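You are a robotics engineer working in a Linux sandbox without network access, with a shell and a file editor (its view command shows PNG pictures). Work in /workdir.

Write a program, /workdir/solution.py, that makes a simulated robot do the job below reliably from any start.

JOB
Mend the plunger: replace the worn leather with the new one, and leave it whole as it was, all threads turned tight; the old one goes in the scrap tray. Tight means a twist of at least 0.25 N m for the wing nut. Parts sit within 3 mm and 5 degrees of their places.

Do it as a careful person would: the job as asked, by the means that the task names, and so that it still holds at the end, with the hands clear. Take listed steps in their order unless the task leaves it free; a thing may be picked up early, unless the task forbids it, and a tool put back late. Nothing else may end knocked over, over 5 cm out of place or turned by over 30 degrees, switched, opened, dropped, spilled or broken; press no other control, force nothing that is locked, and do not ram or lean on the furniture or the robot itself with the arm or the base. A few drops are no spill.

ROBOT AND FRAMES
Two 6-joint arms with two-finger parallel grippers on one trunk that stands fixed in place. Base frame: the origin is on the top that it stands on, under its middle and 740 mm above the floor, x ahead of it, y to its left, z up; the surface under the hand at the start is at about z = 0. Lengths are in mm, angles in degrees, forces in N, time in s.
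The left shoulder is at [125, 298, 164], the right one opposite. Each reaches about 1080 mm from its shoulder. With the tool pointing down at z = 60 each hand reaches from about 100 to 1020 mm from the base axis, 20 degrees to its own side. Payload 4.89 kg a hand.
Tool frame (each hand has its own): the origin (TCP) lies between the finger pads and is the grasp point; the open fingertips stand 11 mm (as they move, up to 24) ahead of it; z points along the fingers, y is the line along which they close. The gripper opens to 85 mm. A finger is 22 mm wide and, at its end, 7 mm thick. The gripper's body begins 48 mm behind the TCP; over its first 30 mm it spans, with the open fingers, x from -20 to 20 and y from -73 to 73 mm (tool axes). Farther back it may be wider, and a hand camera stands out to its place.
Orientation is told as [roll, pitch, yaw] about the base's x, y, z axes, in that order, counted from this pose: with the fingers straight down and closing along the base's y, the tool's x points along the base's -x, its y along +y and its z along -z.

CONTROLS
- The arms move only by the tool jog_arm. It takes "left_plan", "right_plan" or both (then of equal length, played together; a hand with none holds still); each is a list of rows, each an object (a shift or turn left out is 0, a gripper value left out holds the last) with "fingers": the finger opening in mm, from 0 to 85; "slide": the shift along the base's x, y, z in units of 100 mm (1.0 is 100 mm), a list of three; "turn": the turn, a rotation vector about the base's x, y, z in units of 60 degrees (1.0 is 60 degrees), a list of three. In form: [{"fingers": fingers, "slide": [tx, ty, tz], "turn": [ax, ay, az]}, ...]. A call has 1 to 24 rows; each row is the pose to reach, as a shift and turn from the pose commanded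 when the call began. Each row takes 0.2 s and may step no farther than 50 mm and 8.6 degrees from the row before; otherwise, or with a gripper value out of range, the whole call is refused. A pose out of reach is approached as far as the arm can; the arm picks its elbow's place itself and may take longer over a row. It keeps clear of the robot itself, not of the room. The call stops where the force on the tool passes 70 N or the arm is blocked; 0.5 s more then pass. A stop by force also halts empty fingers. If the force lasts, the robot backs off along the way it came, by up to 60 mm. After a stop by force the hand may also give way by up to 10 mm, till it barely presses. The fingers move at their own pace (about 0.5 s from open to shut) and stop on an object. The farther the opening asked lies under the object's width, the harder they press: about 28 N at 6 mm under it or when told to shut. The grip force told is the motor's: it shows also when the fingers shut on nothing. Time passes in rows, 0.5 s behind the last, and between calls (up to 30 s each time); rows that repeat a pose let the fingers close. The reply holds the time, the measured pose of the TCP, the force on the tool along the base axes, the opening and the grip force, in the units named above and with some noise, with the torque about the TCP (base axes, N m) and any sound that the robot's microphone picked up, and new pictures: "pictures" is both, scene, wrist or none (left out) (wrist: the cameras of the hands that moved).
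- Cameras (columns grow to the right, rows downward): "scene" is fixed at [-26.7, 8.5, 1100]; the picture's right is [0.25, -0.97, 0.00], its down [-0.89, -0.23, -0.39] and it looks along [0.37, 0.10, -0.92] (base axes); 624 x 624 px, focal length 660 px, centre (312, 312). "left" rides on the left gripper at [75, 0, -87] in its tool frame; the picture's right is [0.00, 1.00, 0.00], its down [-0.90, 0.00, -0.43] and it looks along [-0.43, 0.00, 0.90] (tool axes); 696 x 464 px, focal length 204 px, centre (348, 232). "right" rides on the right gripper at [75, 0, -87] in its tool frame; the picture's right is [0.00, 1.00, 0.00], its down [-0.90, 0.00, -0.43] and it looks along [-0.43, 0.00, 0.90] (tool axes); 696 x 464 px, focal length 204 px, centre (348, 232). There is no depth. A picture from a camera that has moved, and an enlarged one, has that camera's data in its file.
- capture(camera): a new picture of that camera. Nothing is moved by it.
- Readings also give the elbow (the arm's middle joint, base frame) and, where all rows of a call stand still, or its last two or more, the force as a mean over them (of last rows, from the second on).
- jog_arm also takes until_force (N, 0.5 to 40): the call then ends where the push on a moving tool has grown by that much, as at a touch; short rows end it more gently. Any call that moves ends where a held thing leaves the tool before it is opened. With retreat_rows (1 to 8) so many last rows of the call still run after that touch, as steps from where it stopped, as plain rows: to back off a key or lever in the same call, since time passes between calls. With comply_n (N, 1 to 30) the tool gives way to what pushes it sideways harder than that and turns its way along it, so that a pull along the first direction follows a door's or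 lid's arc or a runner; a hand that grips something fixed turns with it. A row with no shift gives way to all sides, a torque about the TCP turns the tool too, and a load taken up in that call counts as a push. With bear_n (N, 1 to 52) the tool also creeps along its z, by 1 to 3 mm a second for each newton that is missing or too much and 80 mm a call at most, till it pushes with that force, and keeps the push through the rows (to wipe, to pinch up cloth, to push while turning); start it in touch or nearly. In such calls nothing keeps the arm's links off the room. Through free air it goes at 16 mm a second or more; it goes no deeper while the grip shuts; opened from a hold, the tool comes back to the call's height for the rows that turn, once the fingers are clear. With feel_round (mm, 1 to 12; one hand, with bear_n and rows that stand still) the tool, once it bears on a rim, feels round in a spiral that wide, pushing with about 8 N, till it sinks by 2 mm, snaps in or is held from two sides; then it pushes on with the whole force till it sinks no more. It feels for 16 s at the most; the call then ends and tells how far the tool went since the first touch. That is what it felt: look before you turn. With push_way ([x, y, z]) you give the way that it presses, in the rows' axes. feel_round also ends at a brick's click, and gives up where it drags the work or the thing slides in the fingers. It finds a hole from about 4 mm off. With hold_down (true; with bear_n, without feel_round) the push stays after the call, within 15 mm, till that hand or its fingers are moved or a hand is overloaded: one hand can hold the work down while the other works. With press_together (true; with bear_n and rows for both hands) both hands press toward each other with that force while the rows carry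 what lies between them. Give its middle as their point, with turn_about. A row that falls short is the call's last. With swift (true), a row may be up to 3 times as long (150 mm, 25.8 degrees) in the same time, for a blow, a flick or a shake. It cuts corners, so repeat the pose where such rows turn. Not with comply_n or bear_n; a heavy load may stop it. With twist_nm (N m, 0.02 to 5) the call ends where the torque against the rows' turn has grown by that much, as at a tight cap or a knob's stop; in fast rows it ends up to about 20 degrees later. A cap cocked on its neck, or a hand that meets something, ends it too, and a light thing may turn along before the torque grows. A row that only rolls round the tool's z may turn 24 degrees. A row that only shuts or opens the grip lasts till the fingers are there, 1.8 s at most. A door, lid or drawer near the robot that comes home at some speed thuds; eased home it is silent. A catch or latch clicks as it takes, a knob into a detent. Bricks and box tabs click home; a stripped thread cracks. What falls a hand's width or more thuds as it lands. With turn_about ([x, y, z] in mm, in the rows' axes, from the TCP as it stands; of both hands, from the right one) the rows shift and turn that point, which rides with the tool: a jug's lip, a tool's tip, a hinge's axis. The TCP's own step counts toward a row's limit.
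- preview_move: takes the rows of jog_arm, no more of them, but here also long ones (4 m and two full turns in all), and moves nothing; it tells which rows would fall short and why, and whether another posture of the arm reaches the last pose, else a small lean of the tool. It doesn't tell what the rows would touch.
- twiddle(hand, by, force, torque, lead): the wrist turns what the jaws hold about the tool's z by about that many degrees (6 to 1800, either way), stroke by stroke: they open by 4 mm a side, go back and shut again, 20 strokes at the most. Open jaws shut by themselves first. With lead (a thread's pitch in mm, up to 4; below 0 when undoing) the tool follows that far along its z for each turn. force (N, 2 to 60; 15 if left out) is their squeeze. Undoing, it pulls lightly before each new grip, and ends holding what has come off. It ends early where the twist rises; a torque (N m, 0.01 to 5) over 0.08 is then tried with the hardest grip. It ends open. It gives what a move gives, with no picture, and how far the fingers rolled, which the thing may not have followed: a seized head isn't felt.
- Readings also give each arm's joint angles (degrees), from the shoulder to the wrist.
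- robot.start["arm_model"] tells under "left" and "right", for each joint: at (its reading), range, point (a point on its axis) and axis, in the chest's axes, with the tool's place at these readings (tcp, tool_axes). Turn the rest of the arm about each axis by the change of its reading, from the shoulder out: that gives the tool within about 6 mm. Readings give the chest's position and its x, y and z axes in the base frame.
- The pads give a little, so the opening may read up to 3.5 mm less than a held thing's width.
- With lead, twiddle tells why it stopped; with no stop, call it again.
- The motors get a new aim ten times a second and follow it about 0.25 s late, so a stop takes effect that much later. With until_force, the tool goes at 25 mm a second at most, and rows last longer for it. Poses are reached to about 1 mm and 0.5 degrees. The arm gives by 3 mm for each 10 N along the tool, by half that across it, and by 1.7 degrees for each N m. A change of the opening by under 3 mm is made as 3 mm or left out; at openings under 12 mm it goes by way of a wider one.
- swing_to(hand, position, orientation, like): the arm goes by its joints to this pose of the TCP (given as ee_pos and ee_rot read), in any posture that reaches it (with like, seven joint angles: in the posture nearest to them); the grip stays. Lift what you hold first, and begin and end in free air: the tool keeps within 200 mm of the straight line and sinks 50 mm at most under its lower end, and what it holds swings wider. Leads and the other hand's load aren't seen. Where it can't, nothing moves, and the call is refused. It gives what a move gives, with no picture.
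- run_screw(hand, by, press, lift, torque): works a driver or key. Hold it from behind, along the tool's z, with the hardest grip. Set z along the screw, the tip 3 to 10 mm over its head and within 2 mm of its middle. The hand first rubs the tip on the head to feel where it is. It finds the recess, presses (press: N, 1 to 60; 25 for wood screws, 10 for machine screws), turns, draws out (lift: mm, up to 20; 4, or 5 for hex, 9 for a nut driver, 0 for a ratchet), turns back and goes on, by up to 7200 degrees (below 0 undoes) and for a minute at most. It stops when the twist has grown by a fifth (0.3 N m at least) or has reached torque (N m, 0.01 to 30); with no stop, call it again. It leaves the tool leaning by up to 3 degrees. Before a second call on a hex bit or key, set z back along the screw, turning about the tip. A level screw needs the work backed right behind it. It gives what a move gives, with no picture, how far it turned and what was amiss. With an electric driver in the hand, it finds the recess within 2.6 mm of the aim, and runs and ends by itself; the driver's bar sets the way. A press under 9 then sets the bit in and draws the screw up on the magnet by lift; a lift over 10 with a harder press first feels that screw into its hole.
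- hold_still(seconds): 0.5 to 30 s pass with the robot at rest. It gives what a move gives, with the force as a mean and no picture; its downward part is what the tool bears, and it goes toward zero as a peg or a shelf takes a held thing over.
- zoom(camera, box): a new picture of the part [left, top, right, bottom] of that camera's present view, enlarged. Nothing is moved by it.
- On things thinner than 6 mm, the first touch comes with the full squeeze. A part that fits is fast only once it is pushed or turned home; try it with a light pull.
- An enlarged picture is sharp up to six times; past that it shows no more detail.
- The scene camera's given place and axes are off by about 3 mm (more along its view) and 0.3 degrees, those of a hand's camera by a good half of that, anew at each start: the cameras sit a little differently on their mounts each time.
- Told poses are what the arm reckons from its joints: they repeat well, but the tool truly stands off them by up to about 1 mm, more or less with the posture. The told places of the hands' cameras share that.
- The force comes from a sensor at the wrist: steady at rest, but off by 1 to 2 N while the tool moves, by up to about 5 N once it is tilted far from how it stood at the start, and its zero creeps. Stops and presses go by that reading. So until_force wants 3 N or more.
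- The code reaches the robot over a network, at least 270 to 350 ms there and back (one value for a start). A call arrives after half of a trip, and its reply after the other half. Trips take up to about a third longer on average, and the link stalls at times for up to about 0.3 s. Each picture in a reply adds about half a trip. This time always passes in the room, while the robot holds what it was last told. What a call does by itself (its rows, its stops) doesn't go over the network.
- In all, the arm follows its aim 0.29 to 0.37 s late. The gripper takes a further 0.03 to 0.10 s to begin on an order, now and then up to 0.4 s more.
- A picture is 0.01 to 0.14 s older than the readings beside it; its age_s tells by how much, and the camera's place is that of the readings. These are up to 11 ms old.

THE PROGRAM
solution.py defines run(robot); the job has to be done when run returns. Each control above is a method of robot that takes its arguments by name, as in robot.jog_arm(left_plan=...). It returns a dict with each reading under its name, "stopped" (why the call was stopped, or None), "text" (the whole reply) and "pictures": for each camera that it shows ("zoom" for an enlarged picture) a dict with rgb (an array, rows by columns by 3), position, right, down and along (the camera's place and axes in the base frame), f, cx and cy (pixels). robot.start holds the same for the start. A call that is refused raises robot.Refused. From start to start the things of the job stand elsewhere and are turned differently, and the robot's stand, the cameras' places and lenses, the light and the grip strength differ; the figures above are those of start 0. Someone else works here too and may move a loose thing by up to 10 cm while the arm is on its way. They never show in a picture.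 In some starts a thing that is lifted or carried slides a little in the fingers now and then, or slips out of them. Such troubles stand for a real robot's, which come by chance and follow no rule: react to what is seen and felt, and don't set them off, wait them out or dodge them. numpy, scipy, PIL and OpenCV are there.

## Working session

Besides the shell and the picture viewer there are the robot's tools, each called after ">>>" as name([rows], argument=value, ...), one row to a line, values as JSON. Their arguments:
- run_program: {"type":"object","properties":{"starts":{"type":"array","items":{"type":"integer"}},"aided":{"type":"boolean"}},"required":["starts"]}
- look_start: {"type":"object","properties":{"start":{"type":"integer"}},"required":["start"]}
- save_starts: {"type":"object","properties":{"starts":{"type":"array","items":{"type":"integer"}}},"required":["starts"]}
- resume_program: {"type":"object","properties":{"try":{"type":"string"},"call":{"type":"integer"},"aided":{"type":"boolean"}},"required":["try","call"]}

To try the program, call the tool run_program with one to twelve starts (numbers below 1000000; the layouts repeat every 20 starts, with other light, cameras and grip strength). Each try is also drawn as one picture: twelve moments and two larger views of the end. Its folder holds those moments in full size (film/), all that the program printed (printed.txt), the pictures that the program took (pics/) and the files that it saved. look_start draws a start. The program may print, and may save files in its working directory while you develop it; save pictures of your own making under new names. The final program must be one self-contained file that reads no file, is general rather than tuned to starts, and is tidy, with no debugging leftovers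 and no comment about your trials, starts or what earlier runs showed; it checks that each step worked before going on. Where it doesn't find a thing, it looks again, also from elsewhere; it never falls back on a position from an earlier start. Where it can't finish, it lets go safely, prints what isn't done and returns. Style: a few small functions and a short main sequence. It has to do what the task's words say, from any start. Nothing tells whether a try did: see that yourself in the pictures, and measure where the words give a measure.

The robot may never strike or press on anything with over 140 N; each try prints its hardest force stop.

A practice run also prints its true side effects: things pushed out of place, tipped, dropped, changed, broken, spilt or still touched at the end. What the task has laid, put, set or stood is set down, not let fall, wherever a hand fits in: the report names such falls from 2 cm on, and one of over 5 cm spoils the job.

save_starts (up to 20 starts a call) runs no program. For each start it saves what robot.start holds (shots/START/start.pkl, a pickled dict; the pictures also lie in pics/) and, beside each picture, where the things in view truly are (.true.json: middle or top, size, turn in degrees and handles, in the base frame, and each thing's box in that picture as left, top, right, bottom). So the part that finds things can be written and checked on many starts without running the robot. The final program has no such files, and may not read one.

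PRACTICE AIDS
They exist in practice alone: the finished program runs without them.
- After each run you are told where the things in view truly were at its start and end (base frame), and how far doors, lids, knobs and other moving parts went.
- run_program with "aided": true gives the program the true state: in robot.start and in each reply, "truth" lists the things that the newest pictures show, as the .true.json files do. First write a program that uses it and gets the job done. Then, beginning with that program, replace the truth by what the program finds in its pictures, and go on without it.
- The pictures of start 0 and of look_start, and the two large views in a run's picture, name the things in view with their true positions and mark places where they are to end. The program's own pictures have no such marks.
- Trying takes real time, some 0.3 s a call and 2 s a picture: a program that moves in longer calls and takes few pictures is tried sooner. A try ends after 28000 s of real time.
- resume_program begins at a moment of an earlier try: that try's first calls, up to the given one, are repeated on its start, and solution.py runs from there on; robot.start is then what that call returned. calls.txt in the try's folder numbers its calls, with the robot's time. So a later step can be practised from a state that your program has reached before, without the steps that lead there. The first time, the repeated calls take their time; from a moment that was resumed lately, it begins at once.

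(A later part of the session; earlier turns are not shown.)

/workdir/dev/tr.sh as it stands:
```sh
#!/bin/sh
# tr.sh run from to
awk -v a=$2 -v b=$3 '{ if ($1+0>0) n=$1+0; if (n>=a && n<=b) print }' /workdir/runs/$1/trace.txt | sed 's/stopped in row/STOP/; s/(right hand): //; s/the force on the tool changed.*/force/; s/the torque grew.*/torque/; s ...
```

```bash
cd /workdir; sed -n 1,420p solution.py
```

```text
"""Mend the plunger.

The right hand unscrews the wing nut, lifts off the follower plate and lays the worn leather in the
scrap tray; then it puts on the new leather, the plate and the nut, and turns the nut tight.
Things are found by fitting their outlines to the pictures of the hand's camera. Each step begins
with a look, so that after a setback it can simply be begun again.

A pose is [x, y, z, yaw, lean] in mm and degrees; a thing's pose is that of the middle of its underside.
"""
from collections import defaultdict, namedtuple
from contextlib import suppress
from itertools import product

import cv2
import numpy as np
from scipy.spatial import cKDTree
from scipy.spatial.transform import Rotation

UP = np.array([0.0, 0.0, 1.0])
HOVER, CLEAR, HIGH = 146, 158, 310      # heights: just over the stud, over the plunger, over the leaflet
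TRAY_FLOOR = 4
PITCH = 1.5
TIGHT = 0.5                             # N m, well over the 0.25 that is asked
TRIES = 15
PARKING_PATH = [(380, 690, 420, 27, 0), (170, 825, 420, 62, 0), (-97, 809, 420, 100, 0)]
TILES = np.array(list(product((230, 490, -30), (0, -340, 340))), float)     # the table, picture by picture
BESIDE = np.array([(20, -135), (20, 125), (0, -220), (0, 260)])             # the plunger, to lay parts down
WORKROOM = np.array([(360, -500), (360, -600)])                             # where the arm can lean far over
HAND_BULK = np.array([(x, y, 80) for x in (-20, 20) for y in (-73, -35, 0, 35, 73)]
                     + [(x, y, 110) for x in (-100, -60) for y in (-25, 25)], float)


class Setback(Exception):
    """A step did not work this time."""


def turn(pose):
    return Rotation.from_euler("ZY", np.asarray(pose)[..., 3:], degrees=True)


def pose_at(place, z, yaw=0.0, lean=0.0):
    return np.array([place[0], place[1], z, yaw, lean], float)


def above(pose, height):
    return pose + [0, 0, height, 0, 0]


def apart(a, b):
    """The distance over the table."""
    return np.linalg.norm(a[..., :2] - b[..., :2], axis=-1)


def wrap(angle, least, period=180):
    return (angle - least) % period + least


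def grid(reach, step):
    """All offsets within plus and minus reach, a step apart."""
    axes = [np.arange(-n, n + 1) * s for n, s in zip(np.ceil(np.divide(reach, step)), step)]
    return np.stack(np.meshgrid(*axes, indexing="ij"), -1).reshape(-1, len(axes))


# ------------------------------------------------------------------ the things

def ring(radius, z, wall=False):
    """Samples of a round edge: point, tangent, and the normal of the face on which the edge shows."""
    angle = np.radians(np.arange(0, 360, 10))
    out = np.stack([np.cos(angle), np.sin(angle), 0 * angle], 1)
    return np.stack([radius * out + z * UP, np.cross(UP, out), out if wall else UP + 0 * out], 1)


def outline(corners, normal, count):
    """Samples, as for a ring, of the straight edges through these corners."""
    corners = np.array(corners, float)
    return np.array([[a + (b - a) * (k + 0.5) / count, (b - a) / np.linalg.norm(b - a), normal]
                     for a, b in zip(corners, corners[1:]) for k in range(count)])


def raised(edges, z):
    return edges + [z * UP, 0 * UP, 0 * UP]


def upright_wings():
    edges = []
    for face, side in product((-1, 1), repeat=2):
        corners = [(1.85 * face, side * r, z) for r, z in WING]
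        edges += [outline(corners[:4], (face, 0, 0), 4), outline(corners[3:], UP, 5)]
    return np.vstack(edges)


def tipped_nut(tilt):
    """The edges of the nut, tipped so far that its wings point toward +y."""
    wings = [outline([(side * r, -1.85, z) for r, z in WING], (0, -1, 0), 4) for side in (-1, 1)]
    edges = raised(np.vstack([*wings, ring(10.5, 0, True)[::2], ring(9, 12, True)[::2]]), -16)
    edges = edges @ Rotation.from_euler("x", tilt, degrees=True).as_matrix()
    return raised(edges, -edges[:, 0, 2].min())


def upturned_nut():
    """The edges of the nut as it stands on its wings."""
    wings = [outline([(side * r, 1.85 * face, 23.6 - z) for r, z in WING[:3]], UP, 5)
             for face, side in product((-1, 1), repeat=2)]
    return np.vstack([*wings, ring(10.5, 23.6)[::2], ring(5.9, 23.6)[::2]])


WING = [(11, 4), (18.5, 6), (23, 17.5), (23.2, 23.1), (14.6, 23.6), (8.9, 13.2)]
HUB = np.vstack([ring(10.5, 0, True), ring(9, 12), ring(5.9, 12)])
CUP = np.vstack([ring(29, 0, True), ring(27.5, 15.5), ring(5.7, 17.2)])
CUP_OVER = np.vstack([ring(29, 17), ring(26, 17), ring(5.7, 3)])
DISC = np.vstack([ring(23.5, 2.9), ring(12.5, 5.1, True), ring(12.5, 15), ring(6.7, 15)])
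DISC_OVER = np.vstack([ring(23.5, 15), ring(6.7, 15)])
RIM = outline([(55, 65, 28), (-55, 65, 28), (-55, -65, 28), (55, -65, 28), (55, 65, 28)], UP, 20)
STACK = np.vstack([raised(CUP[:72], -17), DISC[:72], raised(HUB, 15)])

# face: radius and height of a circle that shows the colour; turns: the yaw and lean that tell in its looks;
# seat: its height on the plunger; depth: how far under the TCP its underside is held;
# opening, squeeze: of the fingers, to take it; fallen: the shapes that it has once it has fallen over
Thing = namedtuple("Thing", "name edges colour face radius turns seat depth opening squeeze fallen",
                   defaults=[(0, 0), 0, 0, 0, 0, ()])


def part(*upright, fallen, **changes):
    thing = Thing(*upright)
    return thing._replace(fallen=[thing._replace(edges=edges, **changes) for edges in fallen])


NUT = part("wing nut", np.vstack([HUB, upright_wings()]), "grey", (7.5, 12), 23.5, (90, 0), 126, 31, 60, 38,
           fallen=[tipped_nut(95), tipped_nut(120), upturned_nut()], turns=(180, 18), depth=21, opening=56, squeeze=8)
PLATE = part("follower plate", DISC, "brass", (19, 4), 23.5, (0, 0), 111, 29.5, 40, 15,
             fallen=[DISC_OVER], face=(19, 15), depth=24, opening=62, squeeze=39)
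WORN = part("worn leather", CUP, "black", (25.5, 16), 29, (0, 0), 94, 23, 72, 54, fallen=[CUP_OVER])
NEW = part("new leather", CUP, "tan", (25.5, 16), 29, (0, 0), 94, 25, 74, 52, fallen=[CUP_OVER], depth=22)
PLUNGER = Thing("plunger", STACK, "brass", (19, 4), 23.5, seat=111)
TRAY = Thing("scrap tray", RIM, "red", (45, 10), 55, (90, 0))

# lowest and highest hue, saturation and brightness (the table's is 1)
COLOURS = {"grey": ((0, 0, 0.45), (360, 0.3, 9)), "black": ((0, 0, 0), (360, 0.6, 0.7)),
           "brass": ((34, 0.27, 0.3), (66, 1, 9)), "tan": ((17, 0.4, 0.3), (36, 1, 9)),
           "red": ((-20, 0.4, 0.3), (14, 1, 9))}

Sighting = namedtuple("Sighting", "shape pose score")


# ------------------------------------------------------------------ seeing

class View:
    """A picture of the hand's camera, made ready for fitting outlines to it."""

    def __init__(self, picture, eye, grey):
        self.eye = eye
        self.axes = np.array([picture[key] for key in ("right", "down", "along")])
        self.f, self.centre = picture["f"], np.array([picture["cx"], picture["cy"]]) - 0.5
        rgb = (picture["rgb"] / grey).astype(np.float32)
        self.hsv = cv2.cvtColor(cv2.GaussianBlur(rgb, (0, 0), 1.5), cv2.COLOR_RGB2HSV)
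        smooth = cv2.GaussianBlur(np.sqrt(rgb), (0, 0), 1)
        gx, gy = cv2.Sobel(smooth, -1, 1, 0), cv2.Sobel(smooth, -1, 0, 1)
        self.contrast = (gx * gx + gy * gy).sum(2)
        scale = cv2.GaussianBlur(self.contrast, (0, 0), 2.5) + 0.5 * self.contrast + 0.006
        self.edges = np.dstack([(gy * gy - gx * gx).sum(2), (-2 * gx * gy).sum(2)]) / scale[..., None]

    def pixels(self, points):
        seen = (points - self.eye) @ self.axes.T
        return (self.centre + self.f * seen[..., :2] / np.maximum(seen[..., 2:], 1)).astype(np.float32)

    def shows(self, mask, points):
        """Whether each point lies in the picture and on the mask."""
        at = np.clip(np.round(self.pixels(points)).astype(int) + 1, 0, np.add(mask.shape[::-1], 1))
        return np.pad(mask, 1)[at[..., 1], at[..., 0]]

    def coloured(self, colour):
        low, high = np.array(COLOURS[colour])
        hsv = np.dstack([wrap(self.hsv[..., 0], low[0], 360), self.hsv[..., 1:]])
        return ((hsv >= low) & (hsv <= high)).all(2)

    def colour_share(self, thing, poses):
        """How much of the thing's top has its colour, for each pose."""
        return self.shows(self.coloured(thing.colour), ring(*thing.face)[::3, 0] + poses[..., None, :3]).mean(-1)

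    def room(self, points, floor="grey"):
        """The distance from each point on the table to the nearest place that isn't seen to be bare floor."""
        bare = self.coloured(floor) & (cv2.dilate(self.contrast, np.ones((3, 3))) < 0.2)
        table = points.mean(0) * [1, 1, 0] + grid((250, 250, 0), (2, 2, 1))
        return cKDTree(table[~self.shows(bare, table), :2]).query(points[:, :2])[0]

    def match(self, edges, poses, blur):
        """How well the picture's edges, blurred by so many mm, follow these edges, for each pose."""
        pixels_per_mm = self.f / np.linalg.norm(poses[:, :3].mean(0) - self.eye)
        image = cv2.GaussianBlur(self.edges, (0, 0), max(blur * pixels_per_mm, 0.1))
        scores = []
        for chunk in np.array_split(poses, len(poses) // 1000 + 1):
            points, tangents, normals = edges.swapaxes(0, 1)[:, None] @ turn(chunk).inv().as_matrix()
            points += chunk[:, None, :3]
            facing = ((self.eye - points) * normals).sum(2) > 0
            at = self.pixels(points)
            dx, dy = np.moveaxis(self.pixels(points + 0.5 * tangents) - at, 2, 0)
            a, b = np.moveaxis(cv2.remap(image, at, None, cv2.INTER_LINEAR), 2, 0)
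            along = (a * (dx * dx - dy * dy) + b * 2 * dx * dy) / (dx * dx + dy * dy + 1e-6)
            scores.append((along * facing).sum(1) / np.maximum(facing.sum(1), 1))
        return np.concatenate(scores)

    def fit(self, shape, guess, reach):
        """The best pose within reach of the guess (along the guess's own axes), from coarse to fine."""
        step = np.array([1, 1, 1, 5, 5]) * shape.radius / 20
        while np.prod(2 * np.divide(reach, step) + 1) > 40000:
            step = step * 1.1
        offsets = grid(reach, step)
        for _ in range(6):
            poses = guess + np.hstack([turn(guess * [0, 0, 0, 1, 0]).apply(offsets[:, :3]), offsets[:, 3:]])
            scores = self.match(shape.edges, poses, step[0] / 2)
            step = step / 2
            offsets = offsets[np.argsort(-scores)[:8], None] + grid(np.sign(reach) * step, step)
            offsets = np.unique(offsets.reshape(-1, 5).round(4), axis=0)
        return Sighting(shape, poses[scores.argmax()], scores.max())

    def locate(self, shape, guess, spread, height, least):
        """The sighting of that shape near the guess, or None. Steel mirrors its surroundings: any colour will do."""
        height = 0 if shape.turns[1] else height        # searching all five ways at once would be too coarse
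        seen = self.fit(shape, guess * [1, 1, 1, 0, 0], (spread, spread, height, *shape.turns))
        coloured = shape.colour == "grey" or self.colour_share(shape, seen.pose) >= 0.3
        return seen if seen.score >= least and coloured else None

    def candidates(self, shape, centre):
        """The three likeliest poses of that shape in a wide area around the centre."""
        step = shape.radius / 11
        poses = centre + grid((170, 240, 0, 0, 0), (step, step, 1, 1, 1))
        poses = poses[self.colour_share(shape, poses) >= 0.5]
        if shape.turns[1] and len(poses):
            poses = poses[self.room(poses[:, :3]) < 8]
            poses = (poses[:, None] + grid((0, 0, 0, 180, 0), (1, 1, 1, 12, 1))).reshape(-1, 5)
        found = []
        if len(poses):
            scores = self.match(HUB if shape is NUT else shape.edges, poses, step / 2)
            scores += 0.2 * self.colour_share(shape, poses)
            while len(found) < 3 and scores.max() > 0.2:
                found.append(poses[scores.argmax()])
                scores[apart(poses, found[-1]) < shape.radius] = 0
        return found


# ------------------------------------------------------------------ moving

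class Hand:
    """An arm with its camera. Moves take its working point, the underside of what it holds, to a pose."""

    def __init__(self, robot, side):
        self.robot, self.side, self.reply = robot, side, robot.start
        self.place, self.facing = self.measured()           # the TCP, as commanded
        self.offset, self.tilt = -30 * UP, 0.0              # the working point, in the hand's axes
        self.load = None
        self.camera, self.grey = robot.start["pictures"][side], None
        self.mount = self.facing.inv().apply(self.camera["position"] - self.place)
        self.camera_axes = self.facing.inv().apply([self.camera[key] for key in ("right", "down", "along")])

    def read(self, name):
        return np.array(self.reply[f"{self.side}_{name}"], float)

    def measured(self):
        return self.read("ee_pos"), Rotation.from_euler("xyz", self.read("ee_rot"), degrees=True)

    @property
    def pose(self):
        yaw, lean, _ = self.facing.as_euler("ZYX", degrees=True)
        return np.array([*self.place + self.facing.apply(self.offset), wrap(yaw, -145, 360), lean + self.tilt])

    def prepare(self, thing, lean=0.0):
        """Sets the working point to where the thing's underside will be in a grip with this lean."""
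        pads = thing.depth - 14 + 0.1 * abs(lean)
        self.offset, self.tilt = -14 * UP - turn([0, 0, 0, 0, lean]).inv().apply(pads * UP), -lean

    def plan(self, poses):
        """The rows that lead through these poses, and the TCP's place and rotation in the last."""
        facings = turn(poses - [0, 0, 0, 0, self.tilt])
        places = poses[:, :3] - facings.apply(self.offset)
        slides, turns = (places - self.place) / 100, (facings * self.facing.inv()).as_rotvec(degrees=True) / 60
        rows = [{"slide": slide, "turn": twist} for slide, twist in zip(slides.tolist(), turns.tolist())]
        return {f"{self.side}_plan": rows}, (places[-1], facings[-1])

    def reaches(self, pose):
        rows, _ = self.plan(np.array([above(pose, CLEAR), pose]))
        return "every row is in reach" in self.robot.preview_move(**rows)["text"]

    def jog(self, poses, **guard):
        """Runs through the poses and keeps track of the commanded pose. False if the guard stopped it."""
        rows, (place, facing) = self.plan(poses)
        self.reply = self.robot.jog_arm(**rows, **guard)
        stopped = self.reply["stopped"] or ""
        short = "out of reach" in self.reply["text"]
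        if "row's line" in stopped:
            way = place - self.place
            place = self.place + way * (way @ (self.read("ee_pos") - self.place)) / (way @ way)
        elif stopped or short or "bear_n" in guard:
            place, facing = self.measured()
        self.place, self.facing = place, facing
        if "left the tool" in stopped:
            raise Setback("a part slipped out of the fingers")
        if stopped and not guard or short and np.linalg.norm(self.pose - poses[-1]) > 8:
            raise Setback(f"the {self.side} arm did not get where it was sent")
        return not stopped

    def move(self, goal, step=40, degrees=8, **guard):
        """Goes straight to the pose, by so many mm and degrees a row. False if the guard stopped it."""
        way = goal - self.pose
        count = int(np.ceil(max(np.linalg.norm(way[:3]) / step, np.linalg.norm(way[3:]) / degrees, 1)))
        path = np.vstack([np.linspace(self.pose, goal, count + 1)[1:], goal])
        if not all(self.jog(poses, **guard) for poses in np.array_split(path, (len(path) + 23) // 24)):
            return False
        place, facing = self.measured()
        astray = max(np.linalg.norm(place - self.place), np.degrees((facing * self.facing.inv()).magnitude()))
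        if not guard and 0.9 < astray < 8 and np.linalg.norm(self.read("ft_force")) < 3:
            self.place, self.facing = place, facing
            self.jog(np.array([goal, goal]))
        return True

    def feel_to(self, z):
        """Goes straight up or down to that height, slowly enough to stop at whatever is in the way."""
        if not self.move(above(self.pose, z - self.pose[2]), 5, until_force=12):
            raise Setback("something is in the way of the hand")

    def roll(self, yaw):
        """Turns on the spot, which an upright hand may do faster."""
        self.move(pose_at(self.pose, self.pose[2], yaw), degrees=8 if self.tilt or abs(self.pose[4]) > 0.5 else 20)

    def travel(self, goal):
        """Goes to the pose: if that lies elsewhere on the table, then up, across and down."""
        if apart(goal, self.pose) > 12 or abs(goal[3] - self.pose[3]) > 20:
            level = max(self.pose[2], goal[2], CLEAR)
            if level > self.pose[2] + 5:
                self.move(above(self.pose, level - self.pose[2]), 25)
            self.move(above(goal, level - goal[2]))
        if np.abs(goal - self.pose).max() > 0.3:
            self.move(goal, 20)

    def grip(self, opening):
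        self.reply = self.robot.jog_arm(**{f"{self.side}_plan": [{"fingers": float(opening)}] * 2})
        if self.reply["stopped"]:
            self.place, self.facing = self.measured()
            if "passed its limit" in self.reply["stopped"]:
                raise Setback("something jammed between the fingers")
        return self.read("finger_gap")

    def let_go(self, opening):
        self.grip(opening)
        self.load, self.offset, self.tilt = None, -30 * UP, 0.0

    def holds(self):
        return self.load is not None and self.read("gripper_force") > 2

    def look(self, pose, radius):
        """An enlarged picture that shows about that radius around the pose."""
        place, facing = self.measured()
        ray = self.camera_axes @ (facing.inv().apply(pose[:3] + 10 * UP - place) - self.mount)
        scale, size = self.camera["f"] / max(ray[2], 1), np.array(self.camera["rgb"].shape[1::-1])
        half = np.round(np.clip(2 * scale * radius / size[1], 1 / 6, 1) * size / 2)
        middle = np.clip(np.round(size / 2 + scale * ray[:2]), half, size - half)
        box = [int(edge) for edge in (*middle - half, *middle + half)]
        picture = self.robot.zoom(camera=self.side, box=box)["pictures"]["zoom"]
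        if self.grey is None:
            self.grey = np.median(picture["rgb"].reshape(-1, 3), axis=0)
        return View(picture, place + facing.apply(self.mount), self.grey)

    def inspect(self, thing, guess, height=0):
        """The sighting of a thing near the guess, or None. It counts as fallen only if that fits much better."""
        view, spread = self.look(guess, 1.7 * thing.radius + 8), 0.2 * thing.radius + 7
        sightings = [view.locate(thing, guess, spread, height, 0.4),
                     *(view.locate(shape, guess, spread, height, 0.48) for shape in thing.fallen)]
        return max(filter(None, sightings), key=lambda s: s.score * (1 if s.shape is thing else 0.75), default=None)

    def check_load(self):
        """Sees how the load sits in the fingers, and sets the working point by it."""
        thing = self.load
        squash = min(1.0, (self.read("finger_gap") + 0.5) / 58) if thing is NEW else 1.0
        shape = thing._replace(edges=thing.edges * [1, squash, 1])
        seen = self.look(self.pose, 48).fit(shape, self.pose, (7, 1, 7, 0, 18))
        if seen.score < (0.68 if thing is NEW else 0.52) or not self.holds():
            raise Setback(f"the {thing.name} is not in the fingers as it should be")
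        place, facing = self.measured()
        self.offset = facing.inv().apply(seen.pose[:3] - place)
        askew = seen.pose[4] - self.pose[4]
        self.tilt += askew if abs(askew) > 3 else 0


# ------------------------------------------------------------------ the job

class Job:
    def __init__(self, robot):
        self.robot, self.hand = robot, Hand(robot, "right")
        self.axis = None        # of the plunger
        self.last_seen = {}
        self.grips_tried = defaultdict(list)

    # Finding

    def vantage(self, place):
        """Takes the camera high over the place, as near as the arm easily gets."""
        self.hand.travel(pose_at(np.clip(place[:2] + [75, 0], (240, -200), (430, 240)), HIGH))

    def find(self, thing, z=0):
        """Searches the table for the thing, from where it was last seen outward; two viewpoints must agree."""
        last = self.last_seen.get(thing.name, TILES[0])[:2]
        tiles = [last, *sorted(TILES[apart(TILES, last) > 30], key=lambda tile: apart(tile, last))]
        for aside, tile in product(((0, -50), (60, 90)), tiles):
            self.vantage(tile + aside)
            view = self.hand.look(pose_at(tile, z), 190)
            for shape in (thing, *thing.fallen):
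                for guess in view.candidates(shape, pose_at(tile, z)):
                    if seen := self.hand.inspect(thing, guess):
                        self.vantage(seen.pose)
                        with suppress(Setback):
                            return self.confirm(thing, seen.pose)
        raise Setback(f"the {thing.name} is nowhere to be seen")

    def confirm(self, thing, guess, height=0):
        seen = self.hand.inspect(thing, guess, height)
        if not seen:
            raise Setback(f"the {thing.name} is not where it should be")
        self.last_seen[thing.name] = seen.pose
        return seen

    def on_stud(self, thing):
```

```bash
cd /workdir; sed -n 420,770p solution.py
```

```text
    def on_stud(self, thing):
        """The part's pose on the plunger, or None if it isn't there."""
        self.hand.travel(pose_at(self.axis, CLEAR))
        guess = pose_at(self.axis, thing.seat + 5)
        seen = self.hand.look(guess, 48).locate(thing, guess, 0 if thing is NUT else 1, 7, 0.33)
        return seen and seen.pose

    def in_tray(self):
        return apart(self.find(WORN, TRAY_FLOOR).pose, self.find(TRAY).pose) < 40

    def free_spot(self, wishes, radius=42):
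        """A place near one of the wished ones that is bare, well within reach and clear of the plunger."""
        for wish in wishes:
            wish = pose_at(wish, 0)
            self.vantage(wish)
            spots = wish + grid((90, 40, 0, 0, 0), (5, 5, 1, 1, 1))
            spots = spots[np.abs(spots[:, 1] - self.axis[1]) >= 115]
            room = self.hand.look(wish, 128 + radius).room(spots[:, :3])
            best = np.argmax(np.minimum(room, radius + 25) - 0.05 * apart(spots, wish))
            if room[best] >= radius and self.hand.reaches(above(spots[best], -30)):
                return spots[best]
        raise Setback("there is no free place on the table")

    # Taking up and setting down

    def choose_grip(self, shape, pose):
        """Prepares a grip for a part on the table that has room, is in reach and is new; returns its yaw."""
        spacing = 180 if shape is NUT else 15
        ways = np.array(list(product(np.arange(wrap(pose[3], -110, spacing), 151, spacing), (0, 15, 25, 35))))
        facings = turn(np.pad(ways, ((0, 0), (3, 0))))
        fingers = facings.apply([0, max(shape.opening / 2, shape.radius) + 14, 0])
        view = self.hand.look(pose, 120)
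        room = np.max([np.minimum(view.room(pose[:3] + fingers, floor), view.room(pose[:3] - fingers, floor))
                       for floor in ("grey", TRAY.colour)], 0)
        clearance = apart(HAND_BULK @ facings.inv().as_matrix() + pose[:3], self.axis).min(1)
        cost = np.maximum(16 - room, 0) + np.maximum(42 - clearance, 0) + np.abs(ways) @ [1 / 60, 1 / 3]
        if shape.turns[1]:      # a lying nut is best taken by its tips: a finger may wedge between the wings
            cost += 12 * np.abs(np.cos(np.radians(ways[:, 0] - pose[3])))
        for yaw, lean in self.grips_tried[shape.name]:
            cost += 3 * (np.abs(wrap(ways[:, 0] - yaw, -90)) < 20) * (1 + (ways[:, 1] == lean))
        for yaw, lean in ways[np.argsort(cost)]:
            self.hand.prepare(shape, lean)
            if self.hand.reaches(pose_at(pose, 0, yaw)):
                self.grips_tried[shape.name].append((yaw, lean))
                return yaw
        raise Setback(f"the {shape.name} is out of reach")

    def grasp(self, shape, pose):
        """Lowers the open fingers around the part and closes them."""
        hand = self.hand
        hand.grip(shape.opening)
        hand.travel(above(pose, 32))
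        if not hand.move(pose, 4, until_force=10) and hand.pose[2] > pose[2] + 11:
            raise Setback(f"something is in the way of the fingers at the {shape.name}")
        hand.grip(shape.squeeze)

    def lift(self, shape, z):
        self.hand.load = shape
        self.hand.feel_to(z)
        if not self.hand.holds():
            raise Setback(f"the {shape.name} is not in the fingers")

    def fetch(self, thing, seen):
        """Lifts a part from the table as it lies, after a last look from close by."""
        hand = self.hand
        hand.grip(seen.shape.opening)
        yaw = self.choose_grip(seen.shape, seen.pose)
        hand.travel(pose_at(seen.pose, CLEAR, yaw))
        hand.feel_to(40)
        shape, pose, _ = self.confirm(thing, pose_at(seen.pose, 0), 10)
        if (shape is thing) != (seen.shape is thing):
            raise Setback(f"the {thing.name} does not lie as it seemed to")
        yaw += wrap(pose[3] - seen.pose[3], -90)
        self.grasp(shape, pose_at(pose, pose[2] if shape is thing and pose[2] > 2.5 else 0, yaw))
        self.lift(shape, 64)

    def set_down(self, thing, spot):
        """Lowers the load till it touches, lets go, and sees that it lies there."""
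        hand = self.hand
        hand.travel(above(spot, 36))
        hand.move(above(spot, -14), 2, until_force=3)
        if hand.pose[2] > spot[2] + 11:
            raise Setback(f"something is in the way under the {thing.name}")
        hand.let_go(hand.load.opening)
        hand.move(above(spot, 60), 15)
        return self.confirm(thing, spot)

    def stand_up(self, thing, seen):
        """Takes a fallen part to where the hand can lean far over, and there turns it back onto its underside."""
        hand = self.hand
        spot = seen.pose if apart(seen.pose, WORKROOM).min() < 100 else self.free_spot(WORKROOM, 75)
        self.fetch(thing, seen)
        if hand.pose[1] > self.axis[1] - 100:
            hand.travel(pose_at(self.axis + [0, -100], CLEAR, hand.pose[3]))
        # The nut is gripped anew by its wing tips; it is laid down so that the wrist reaches both grips.
        regrip = wrap(self.last_seen[thing.name][3] - 90 - hand.pose[3], -180, 360) if thing is NUT else 70
        seen = self.set_down(thing, pose_at(spot, 0, -regrip / 2))
        if seen.shape is thing:
            return
        hand.prepare(seen.shape, 0 if thing is NUT else -35)
        self.grasp(seen.shape, pose_at(seen.pose, 0, wrap(seen.pose[3] - 90, -140, 360) if thing is NUT else 90))
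        hand.offset, hand.tilt = -14 * UP, 0.0
        self.lift(seen.shape, 45)
        for yaw, lean in ((hand.pose[3], 0), (-90, 0), (-90, 72)):
            hand.move(pose_at(seen.pose, 45, yaw, lean))
        hand.move(above(hand.pose, -37), 2, until_force=3)
        if thing is not NUT:        # a round part rolls on in the fingers as its rim is drawn over the table
            hand.move(hand.pose - [0, 25, 0, 0, 0], 1.2, bear_n=8, push_way=[0, 0, -1])
        hand.let_go(seen.shape.opening)
        hand.move(above(hand.pose, 50), 10)
        hand.move(hand.pose * [1, 1, 1, 1, 0])

    def pick_up(self, thing):
        """Finds a part on the table and lifts it, upright if it is to go on the plunger."""
        for _ in range(3):
            seen = self.find(thing)
            if seen.shape is thing or thing is WORN:
                return self.fetch(thing, seen)
            self.stand_up(thing, seen)
        raise Setback(f"the {thing.name} has fallen over")

    # Work at the plunger

    def half_turns(self, nut, end):
        """Turns the nut by its wing tips, toward the yaw 180 (off) or 0 (on), till it resists.

        Yields after each stroke, with the nut still in the grip.
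        """
        hand = self.hand
        hand.prepare(NUT)
        hand.grip(NUT.opening)
        z, yaw = nut[2], wrap(nut[3], 0)
        hand.move(pose_at(self.axis, CLEAR, yaw))
        for _ in range(18):
            hand.move(pose_at(self.axis, z, yaw), 10, 20)
            z += PITCH * (end - yaw) / 360
            gripped = hand.grip(NUT.squeeze) >= 44
            if not gripped or not hand.move(pose_at(self.axis, z + (end > 0), end), degrees=10, twist_nm=0.13):
                break
            yield
            hand.grip(NUT.opening)
            yaw = 180 - end
        hand.let_go(NUT.opening)

    def grip_hub(self, nut, least_yaw):
        """Grips the nut across its hub, so that the fingers' edges can bear on the wings."""
        hand = self.hand
        hand.grip(NUT.opening)
        yaw = wrap(nut[3] + 90, least_yaw)
        hand.move(pose_at(self.axis, CLEAR, yaw))
        hand.move(pose_at(self.axis, nut[2] - 2, yaw), 10)
        hand.grip(8)

    def unscrew(self, nut):
        """Loosens the nut and turns it off, till a light pull lifts it."""
        hand = self.hand
        self.grip_hub(nut, -80)
        hand.move(hand.pose + [0, 0, 0.3, 90, 0])
        hand.let_go(NUT.opening)
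        for _ in self.half_turns(self.seated(NUT, 12), 180):
            if hand.move(above(hand.pose, 7), 1, until_force=5):
                return
        raise Setback("the wing nut did not come off")

    def free_plate(self):
        """Raises the gripped plate a little; if the leather clings to it, twists it loose on the plunger."""
        hand, seated = self.hand, self.hand.pose
        guess = pose_at(self.axis, WORN.seat + 4)
        for press in (5, 8, 12, 12):
            hand.move(above(seated, 9), 3)
            if hand.look(guess, 48).fit(WORN, guess, (0, 0, 7, 0, 0)).pose[2] < guess[2]:
                return
            hand.move(seated, 3)
            for twist in (0, 15, -15, 0):
                hand.move(seated + [0, 0, -press, twist, 0], 2, 4)
        raise Setback("the leather clings to the follower plate")

    def take(self, thing):
        """Takes the part into the hand, from the plunger or from the table."""
        pose = self.on_stud(thing)
        if pose is None:
            return self.pick_up(thing)
        self.last_seen[thing.name] = pose
        if thing is NUT:
            self.unscrew(pose)
        else:
            self.hand.prepare(thing)
            self.grasp(thing, pose)
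        if thing is PLATE:
            self.free_plate()
        self.lift(thing, CLEAR)

    def lower_onto_stud(self, yaw, force):
        hand = self.hand
        hand.travel(pose_at(self.axis, CLEAR, hand.pose[3]))
        hand.roll(yaw)
        for _ in range(2):
            hand.check_load()
            hand.move(pose_at(self.axis, HOVER, yaw), 10)
        hand.move(pose_at(self.axis, hand.load.seat - 5, yaw), 1.5, until_force=force)

    def catch_thread(self):
        """Gives the nut half a turn under a light push; True if it then holds against a pull."""
        hand = self.hand
        hand.move(pose_at(self.axis, hand.pose[2], hand.pose[3] - 168), bear_n=5, push_way=[0, 0, -1])
        resting = hand.pose
        if hand.move(above(resting, 8), 1, until_force=9):
            return False
        hand.move(resting)
        return True

    # The steps

    def clear_left_arm(self):
        left = Hand(self.robot, "left")
        for pose in PARKING_PATH:
            left.move(np.array(pose, float))

    def survey(self):
        """Finds the plunger's axis; two opposite views of it also tell how the camera sits on its mount."""
        hand = self.hand
        hand.grip(NUT.opening)
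        guess, seen = self.find(PLUNGER, PLUNGER.seat).pose, []
        for yaw in (180, 0):
            hand.travel(pose_at(guess, CLEAR, yaw))
            seen.append(self.confirm(PLUNGER, guess, 5).pose)
        middle = np.mean(seen, axis=0)
        self.axis = middle[:2]
        hand.mount += [*self.axis - seen[1][:2], PLUNGER.seat - middle[2]]

    def lay_aside(self, thing):
        spot = self.free_spot(self.axis + BESIDE)
        if self.on_stud(thing) is None:
            self.find(thing)
        else:
            self.take(thing)
            self.hand.roll(0)
            self.set_down(thing, spot)

    def scrap(self):
        """Sets the worn leather down in the tray. If it has fallen in, it stays only where no grip gets at it."""
        tray = self.find(TRAY).pose
        if len(self.grips_tried[WORN.name]) > 5 and self.in_tray():
            return
        self.take(WORN)
        self.hand.travel(pose_at(tray[:2] + [10, 0], 70))
        now = self.confirm(TRAY, tray).pose      # the load hides part of it, so this only tells whether it has moved
        self.set_down(WORN, pose_at(now if apart(now, tray) > 8 else tray, TRAY_FLOOR))

    def put_on(self, thing):
        """Puts the part on the plunger: a leather or the plate down on its seat, the nut into the thread."""
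        hand = self.hand
        pose = self.on_stud(thing)
        if pose is not None and (thing is NUT or pose[2] < thing.seat + 2):
            return
        self.take(thing)
        for force in (4, 6, 9):
            self.lower_onto_stud(180 if thing is NUT else hand.pose[3], force)
            if self.catch_thread() if thing is NUT else hand.pose[2] < thing.seat + 3:
                break
        else:
            raise Setback(f"the {thing.name} does not go onto the stud")
        hand.let_go(thing.opening)
        pose = self.on_stud(thing)
        if pose is None or thing is not NUT and pose[2] > thing.seat + 2:
            raise Setback(f"the {thing.name} does not sit on the plunger")

    def run_down(self):
        """Turns the nut down the thread till it meets the plate."""
        self.put_on(NUT)
        before = self.seated(NUT, 12)
        for _ in self.half_turns(before, 0):
            pass
        after = self.seated(NUT, 12)
        if after[2] > NUT.seat + 1.5:
            if after[2] > before[2] - 0.5:
                self.take(NUT)
            raise Setback("the wing nut did not run down the thread")

    def seated(self, thing, within=2.5):
        """The pose of a part that has to be on the plunger, within so many mm of its seat."""
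        pose = self.on_stud(thing)
        if pose is None or abs(pose[2] - thing.seat) > within:
            raise Setback(f"the {thing.name} is not in its place")
        return pose

    def tighten(self):
        """Turns the nut on by small steps, till the wrist feels the twist twice running."""
        hand = self.hand
        self.grip_hub(self.seated(NUT), 15)
        hand.move(hand.pose - [0, 0, 0, 70, 0], degrees=2.5, twist_nm=0.2)
        before = 0
        while hand.pose[3] > -100:
            twist = hand.read("torque")[2]
            if min(before, twist) >= TIGHT:
                hand.move(hand.pose + [0, 0, 0, 2, 0])
                return hand.let_go(NUT.opening)
            hand.move(hand.pose - [0, 0, 0, np.clip(6 * (TIGHT - twist), 0.5, 2), 0])
            before = twist
        raise Setback("the wing nut did not come tight")

    def check_work(self):
        for thing in (NEW, PLATE, NUT):
            self.seated(thing)
        if not self.in_tray():
            self.scrap()

    def recover(self):
        """Ends with an empty hand, well over the table; what it still carries is set down first."""
        hand = self.hand
        for side in BESIDE:
            with suppress(Setback, self.robot.Refused):
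                if hand.holds():
                    self.set_down(hand.load, self.free_spot([self.axis + side]))
        with suppress(Setback, self.robot.Refused):
            if hand.holds():
                hand.move(above(hand.pose, -8 - hand.pose[2]), 4, until_force=3)
            hand.let_go(min(hand.read("finger_gap") + 14, 85))
            hand.feel_to(max(CLEAR, hand.pose[2]))

    def persist(self, step, *things):
        """Tries a step till it has worked. Returns None then, else what went wrong last."""
        for _ in range(TRIES):
            try:
                step(*things)
                return None
            except (Setback, self.robot.Refused) as setback:
                print(f"Setback: {setback}.")
                trouble = setback
                self.recover()
        return trouble


def run(robot):
    job = Job(robot)
    steps = [("clear the left arm away", job.clear_left_arm),
             ("find the plunger", job.survey),
             ("take off the wing nut", job.lay_aside, NUT),
             ("take off the follower plate", job.lay_aside, PLATE),
             ("put the worn leather in the scrap tray", job.scrap),
             ("put on the new leather", job.put_on, NEW),
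             ("put on the follower plate", job.put_on, PLATE),
             ("screw on the wing nut", job.run_down),
             ("turn the wing nut tight", job.tighten),
             ("check the work", job.check_work)]
    for done, (_, *step) in enumerate(steps):
        trouble = job.persist(*step)
        if trouble:
            print(f"Stopped, as {trouble}. Not done: " + "; ".join(what for what, *_ in steps[done:]) + ".")
            return
    print("The plunger is mended.")
```

```bash
cd /workdir; cat dev/T.sh; cat dev/mk.sh; cat dev/e11.py; cat dev/ex.py | head -40; cat dev/s.py | head -40; cat runs/060_start2800/printed.txt | head -60; wc -l runs/060_start2800/calls.txt runs/059_start2800/calls.txt
```

```text
#!/bin/sh
sh /workdir/dev/tr.sh $1 $2 $3 220 | grep -v preview | sed 's/ Tz=[-0-9.]*//; s/ t=[0-9.]*//; s/\.0\b//g; s/  */ /g; s/until_force/uf/' | cut -c1-${4:-150}
#!/bin/sh
cat /workdir/dev/main.py /workdir/dev/dbg.py $1 > /workdir/solution.py
def run(robot):
    job = setup(robot, AX, None, GR); job.scrapped = True
    job.last_seen.update({NUT.name: np.array([257., -10]), PLATE.name: np.array([292., 175]), WORN.name: np.array([235., 290]), TRAY.name: np.array([235., 290])})
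    repair = [("take off the wing nut", job.lay_aside, NUT), ("take off the follower plate", job.lay_aside, PLATE), ("scrap", job.scrap),
              ("put on the new leather", job.put_on, NEW), ("put on the follower plate", job.put_on, PLATE), ("screw on the wing nut", job.run_down),
              ("turn the wing nut tight", job.tighten), ("check the work", job.check_work)]
    print(job.work_through(repair[FROM:]), np.round(job.grips_tried[NUT.name]).tolist())

def TR(job, *names):
    r = job.robot.r.capture(camera='right')
    out = {}
    for a in r.get('truth', []):
        if a['name'] in names: print('   TRUE', a['name'], a.get('centre'), 'yaw', a.get('yaw'), 'tilt', a.get('tilt')); out[a['name']] = a
    return out
def ST(hand, tag=''):
    print(tag, 'pose', hand.pose, 'F', hand.read('ft_force'), 'gap', hand.read('finger_gap'), 'g', hand.read('gripper_force'))
def setup(robot, axis, mount, grey):
    r = _Spy(robot)
    start = dict(robot.hold_still(seconds=0.5))
    start['pictures'] = {s: robot.capture(camera=s)['pictures'][s] for s in ('right', 'left')}
    r.start = start
    job = Job(r); job.axis = np.array(axis, float); job.hand.grey = np.array(grey, float)
    return job
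AX, GR, FROM = (255, 50), (144.0, 148.0, 156.0), 0
Setback: the follower plate does not go onto the stud.
Setback: a part slipped out of the fingers.
Setback: a part slipped out of the fingers.
Setback: the wing nut does not sit on the plunger.
Setback: the wing nut is not where it should be.
Setback: something is in the way of the hand.
Setback: the right arm did not get where it was sent.
Setback: the right arm did not get where it was sent.
Setback: the right arm did not get where it was sent.
Setback: the right arm did not get where it was sent.
Setback: the right arm did not get where it was sent.
Setback: the right arm did not get where it was sent.
Setback: the right arm did not get where it was sent.
Setback: the right arm did not get where it was sent.
Setback: the right arm did not get where it was sent.
Setback: the right arm did not get where it was sent.
Setback: the right arm did not get where it was sent.
Setback: the right arm did not get where it was sent.
['screw on the wing nut', 'turn the wing nut tight', 'check the work'] [[102.0, 0.0], [7.0, 0.0], [-18.0, 0.0], [58.0, 0.0], [29.0, 0.0], [61.0, 0.0], [89.0, 0.0], [-44.0, 0.0], [35.0, 0.0], [59.0, 0.0], [-75.0, 15.0], [-106.0, 15.0], [6.0, 0.0], [29.0, 0.0], [-77.0, 0.0]]
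 1411 runs/060_start2800/calls.txt
  697 runs/059_start2800/calls.txt
 2108 total
```

```bash
cd /workdir; cat dev/tr.sh; ls runs/060_start2800; ls runs/060_start2800/pics | wc -l; grep -n "" runs/060_start2800/calls.txt | sed -n '1,3p;1400,1411p' | cut -c1-200; cat dev/dbg.py
```

```text
#!/bin/sh
# tr.sh run from to
awk -v a=$2 -v b=$3 '{ if ($1+0>0) n=$1+0; if (n>=a && n<=b) print }' /workdir/runs/$1/trace.txt | sed 's/stopped in row/STOP/; s/(right hand): //; s/the force on the tool changed.*/force/; s/the torque grew.*/torque/; s/the commanded pose.*//' | cut -c1-${4:-170}
calls.txt
film
film.png
log.json
pics
printed.txt
solution.py
trace.txt
502
1:1 3.0 s jog_arm
2:2 5.5 s jog_arm
3:3 8.0 s jog_arm
1400:1400 2598.2 s zoom
1401:1401 2601.8 s jog_arm
1402:1402 2602.1 s zoom
1403:1403 2605.6 s jog_arm
1404:1404 2605.9 s zoom
1405:1405 2606.5 s preview_move
1406:1406 2608.0 s jog_arm
1407:1407 2608.3 s zoom
1408:1408 2609.0 s preview_move
1409:1409 2612.2 s jog_arm
1410:1410 2613.7 s jog_arm
1411:1411 2615.0 s jog_arm


# ======================= development only
import json as _json, time as _time
np.set_printoptions(precision=1, suppress=True, linewidth=220)
_T = {}; _LOG = []; _N = [0]
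def _w(*a):
    with open('trace.txt', 'a') as f: print(*a, file=f)
class _Spy:
    def __init__(s, r): s.r = r; s.start = r.start; s.Refused = r.Refused
    def __getattr__(s, k):
        def call(**kw):
            _N[0] += 1
            try: r = getattr(s.r, k)(**kw)
            except s.r.Refused as e: _w(_N[0], 'REFUSED', k, str(e)[:200]); print('REFUSED', str(e)[:150]); raise
            if k == 'jog_arm':
                h = 'right' if 'right_plan' in kw else 'left'; rows = kw[h + '_plan']
                o = {a: b for a, b in kw.items() if 'plan' not in a}
                if 'fingers' in rows[0]: o['f'] = rows[0]['fingers']
                ex = [l[:90] for l in r['text'].split('\n') if not l.startswith(('time', 'left_', 'right_', 'chest', 'right joints', 'left joints', 'head'))]
                _w(f"{_N[0]} t={r['time']} n={len(rows)} {o or ''} p={r[h+'_ee_pos']} r={r[h+'_ee_rot']} F={r[h+'_ft_force']} Tz={r[h+'_torque'][2]} gap={r[h+'_finger_gap']} g={r[h+'_gripper_force']}".replace(', ', ','), *ex)
                s.last = r
            if k == 'zoom':
                _T.clear(); _T.update({a['name']: a for a in r.get('truth', [])}); q = s.__dict__.get('last', s.start); _LOG.append(dict(call=_N[0], truth=dict(_T), rot=q['right_ee_rot'], pos=q['right_ee_pos'], gap=q['right_finger_gap']))
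                _json.dump(_LOG, open('log.json', 'w'))
            if k == 'preview_move': _w(_N[0], 'preview', r['text'][:100].replace('\n', ' '))
            return r
        return call
_fit = View.fit
def _fitw(s, thing, guess, reach):
    R = _fit(s, thing, guess, reach); _, p, sc = R
    t = _T.get('follower plate' if thing.name == 'plunger' else thing.name)
    _w(f"{_N[0]} pic{len(_LOG)} SEE {thing.name} {'HELD ' if reach[4] and not reach[3] else ''}{'(fallen) ' if thing.seat and thing.depth and not thing.fallen else ''}{p} s={sc:.2f} c={s.colour_share(thing, p[None])[0]:.2f}", *(['true', t.get('centre'), t.get('yaw'), 'tilt', t.get('tilt')] if t else []))
    return R
View.fit = _fitw
_init = Setback.__init__
def _sinit(s, m): _init(s, m); _w("SETBACK", m)
Setback.__init__ = _sinit
_per = Job.persist
def _persist(s, step, *things):
    _w('STEP', step.__name__, *[t.name for t in things], 'axis', s.axis, 'mount', s.hand.mount, 'grey', s.hand.grey)
    return _per(s, step, *things)
Job.persist = _persist
_run = run
def run(robot): _run(_Spy(robot))
```

```bash
cd /workdir; grep -n "SETBACK\|STEP" runs/060_start2800/trace.txt | cut -c1-140
```

```text
1:STEP lay_aside wing nut axis [255.  50.] mount [-76.9  -0.4  87.3] grey [144. 148. 156.]
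22:STEP lay_aside follower plate axis [255.  50.] mount [-76.9  -0.4  87.3] grey [144. 148. 156.]
35:STEP scrap axis [255.  50.] mount [-76.9  -0.4  87.3] grey [144. 148. 156.]
47:STEP put_on new leather axis [255.  50.] mount [-76.9  -0.4  87.3] grey [144. 148. 156.]
51:STEP put_on follower plate axis [255.  50.] mount [-76.9  -0.4  87.3] grey [144. 148. 156.]
98:SETBACK the follower plate does not go onto the stud
138:SETBACK a part slipped out of the fingers
169:SETBACK a part slipped out of the fingers
223:STEP run_down axis [255.  50.] mount [-76.9  -0.4  87.3] grey [144. 148. 156.]
267:SETBACK the wing nut does not sit on the plunger
479:SETBACK the wing nut is not where it should be
527:SETBACK the wing nut is not where it should be
558:SETBACK something is in the way of the hand
580:SETBACK the right arm did not get where it was sent
603:SETBACK the wing nut is not where it should be
623:SETBACK the right arm did not get where it was sent
650:SETBACK the wing nut is not where it should be
665:SETBACK the right arm did not get where it was sent
695:SETBACK the right arm did not get where it was sent
698:SETBACK something is in the way of the hand
723:SETBACK the wing nut is not where it should be
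739:SETBACK the right arm did not get where it was sent
767:SETBACK the right arm did not get where it was sent
796:SETBACK the right arm did not get where it was sent
819:SETBACK the right arm did not get where it was sent
858:SETBACK the right arm did not get where it was sent
886:SETBACK the right arm did not get where it was sent
918:SETBACK the right arm did not get where it was sent
941:SETBACK the right arm did not get where it was sent
```

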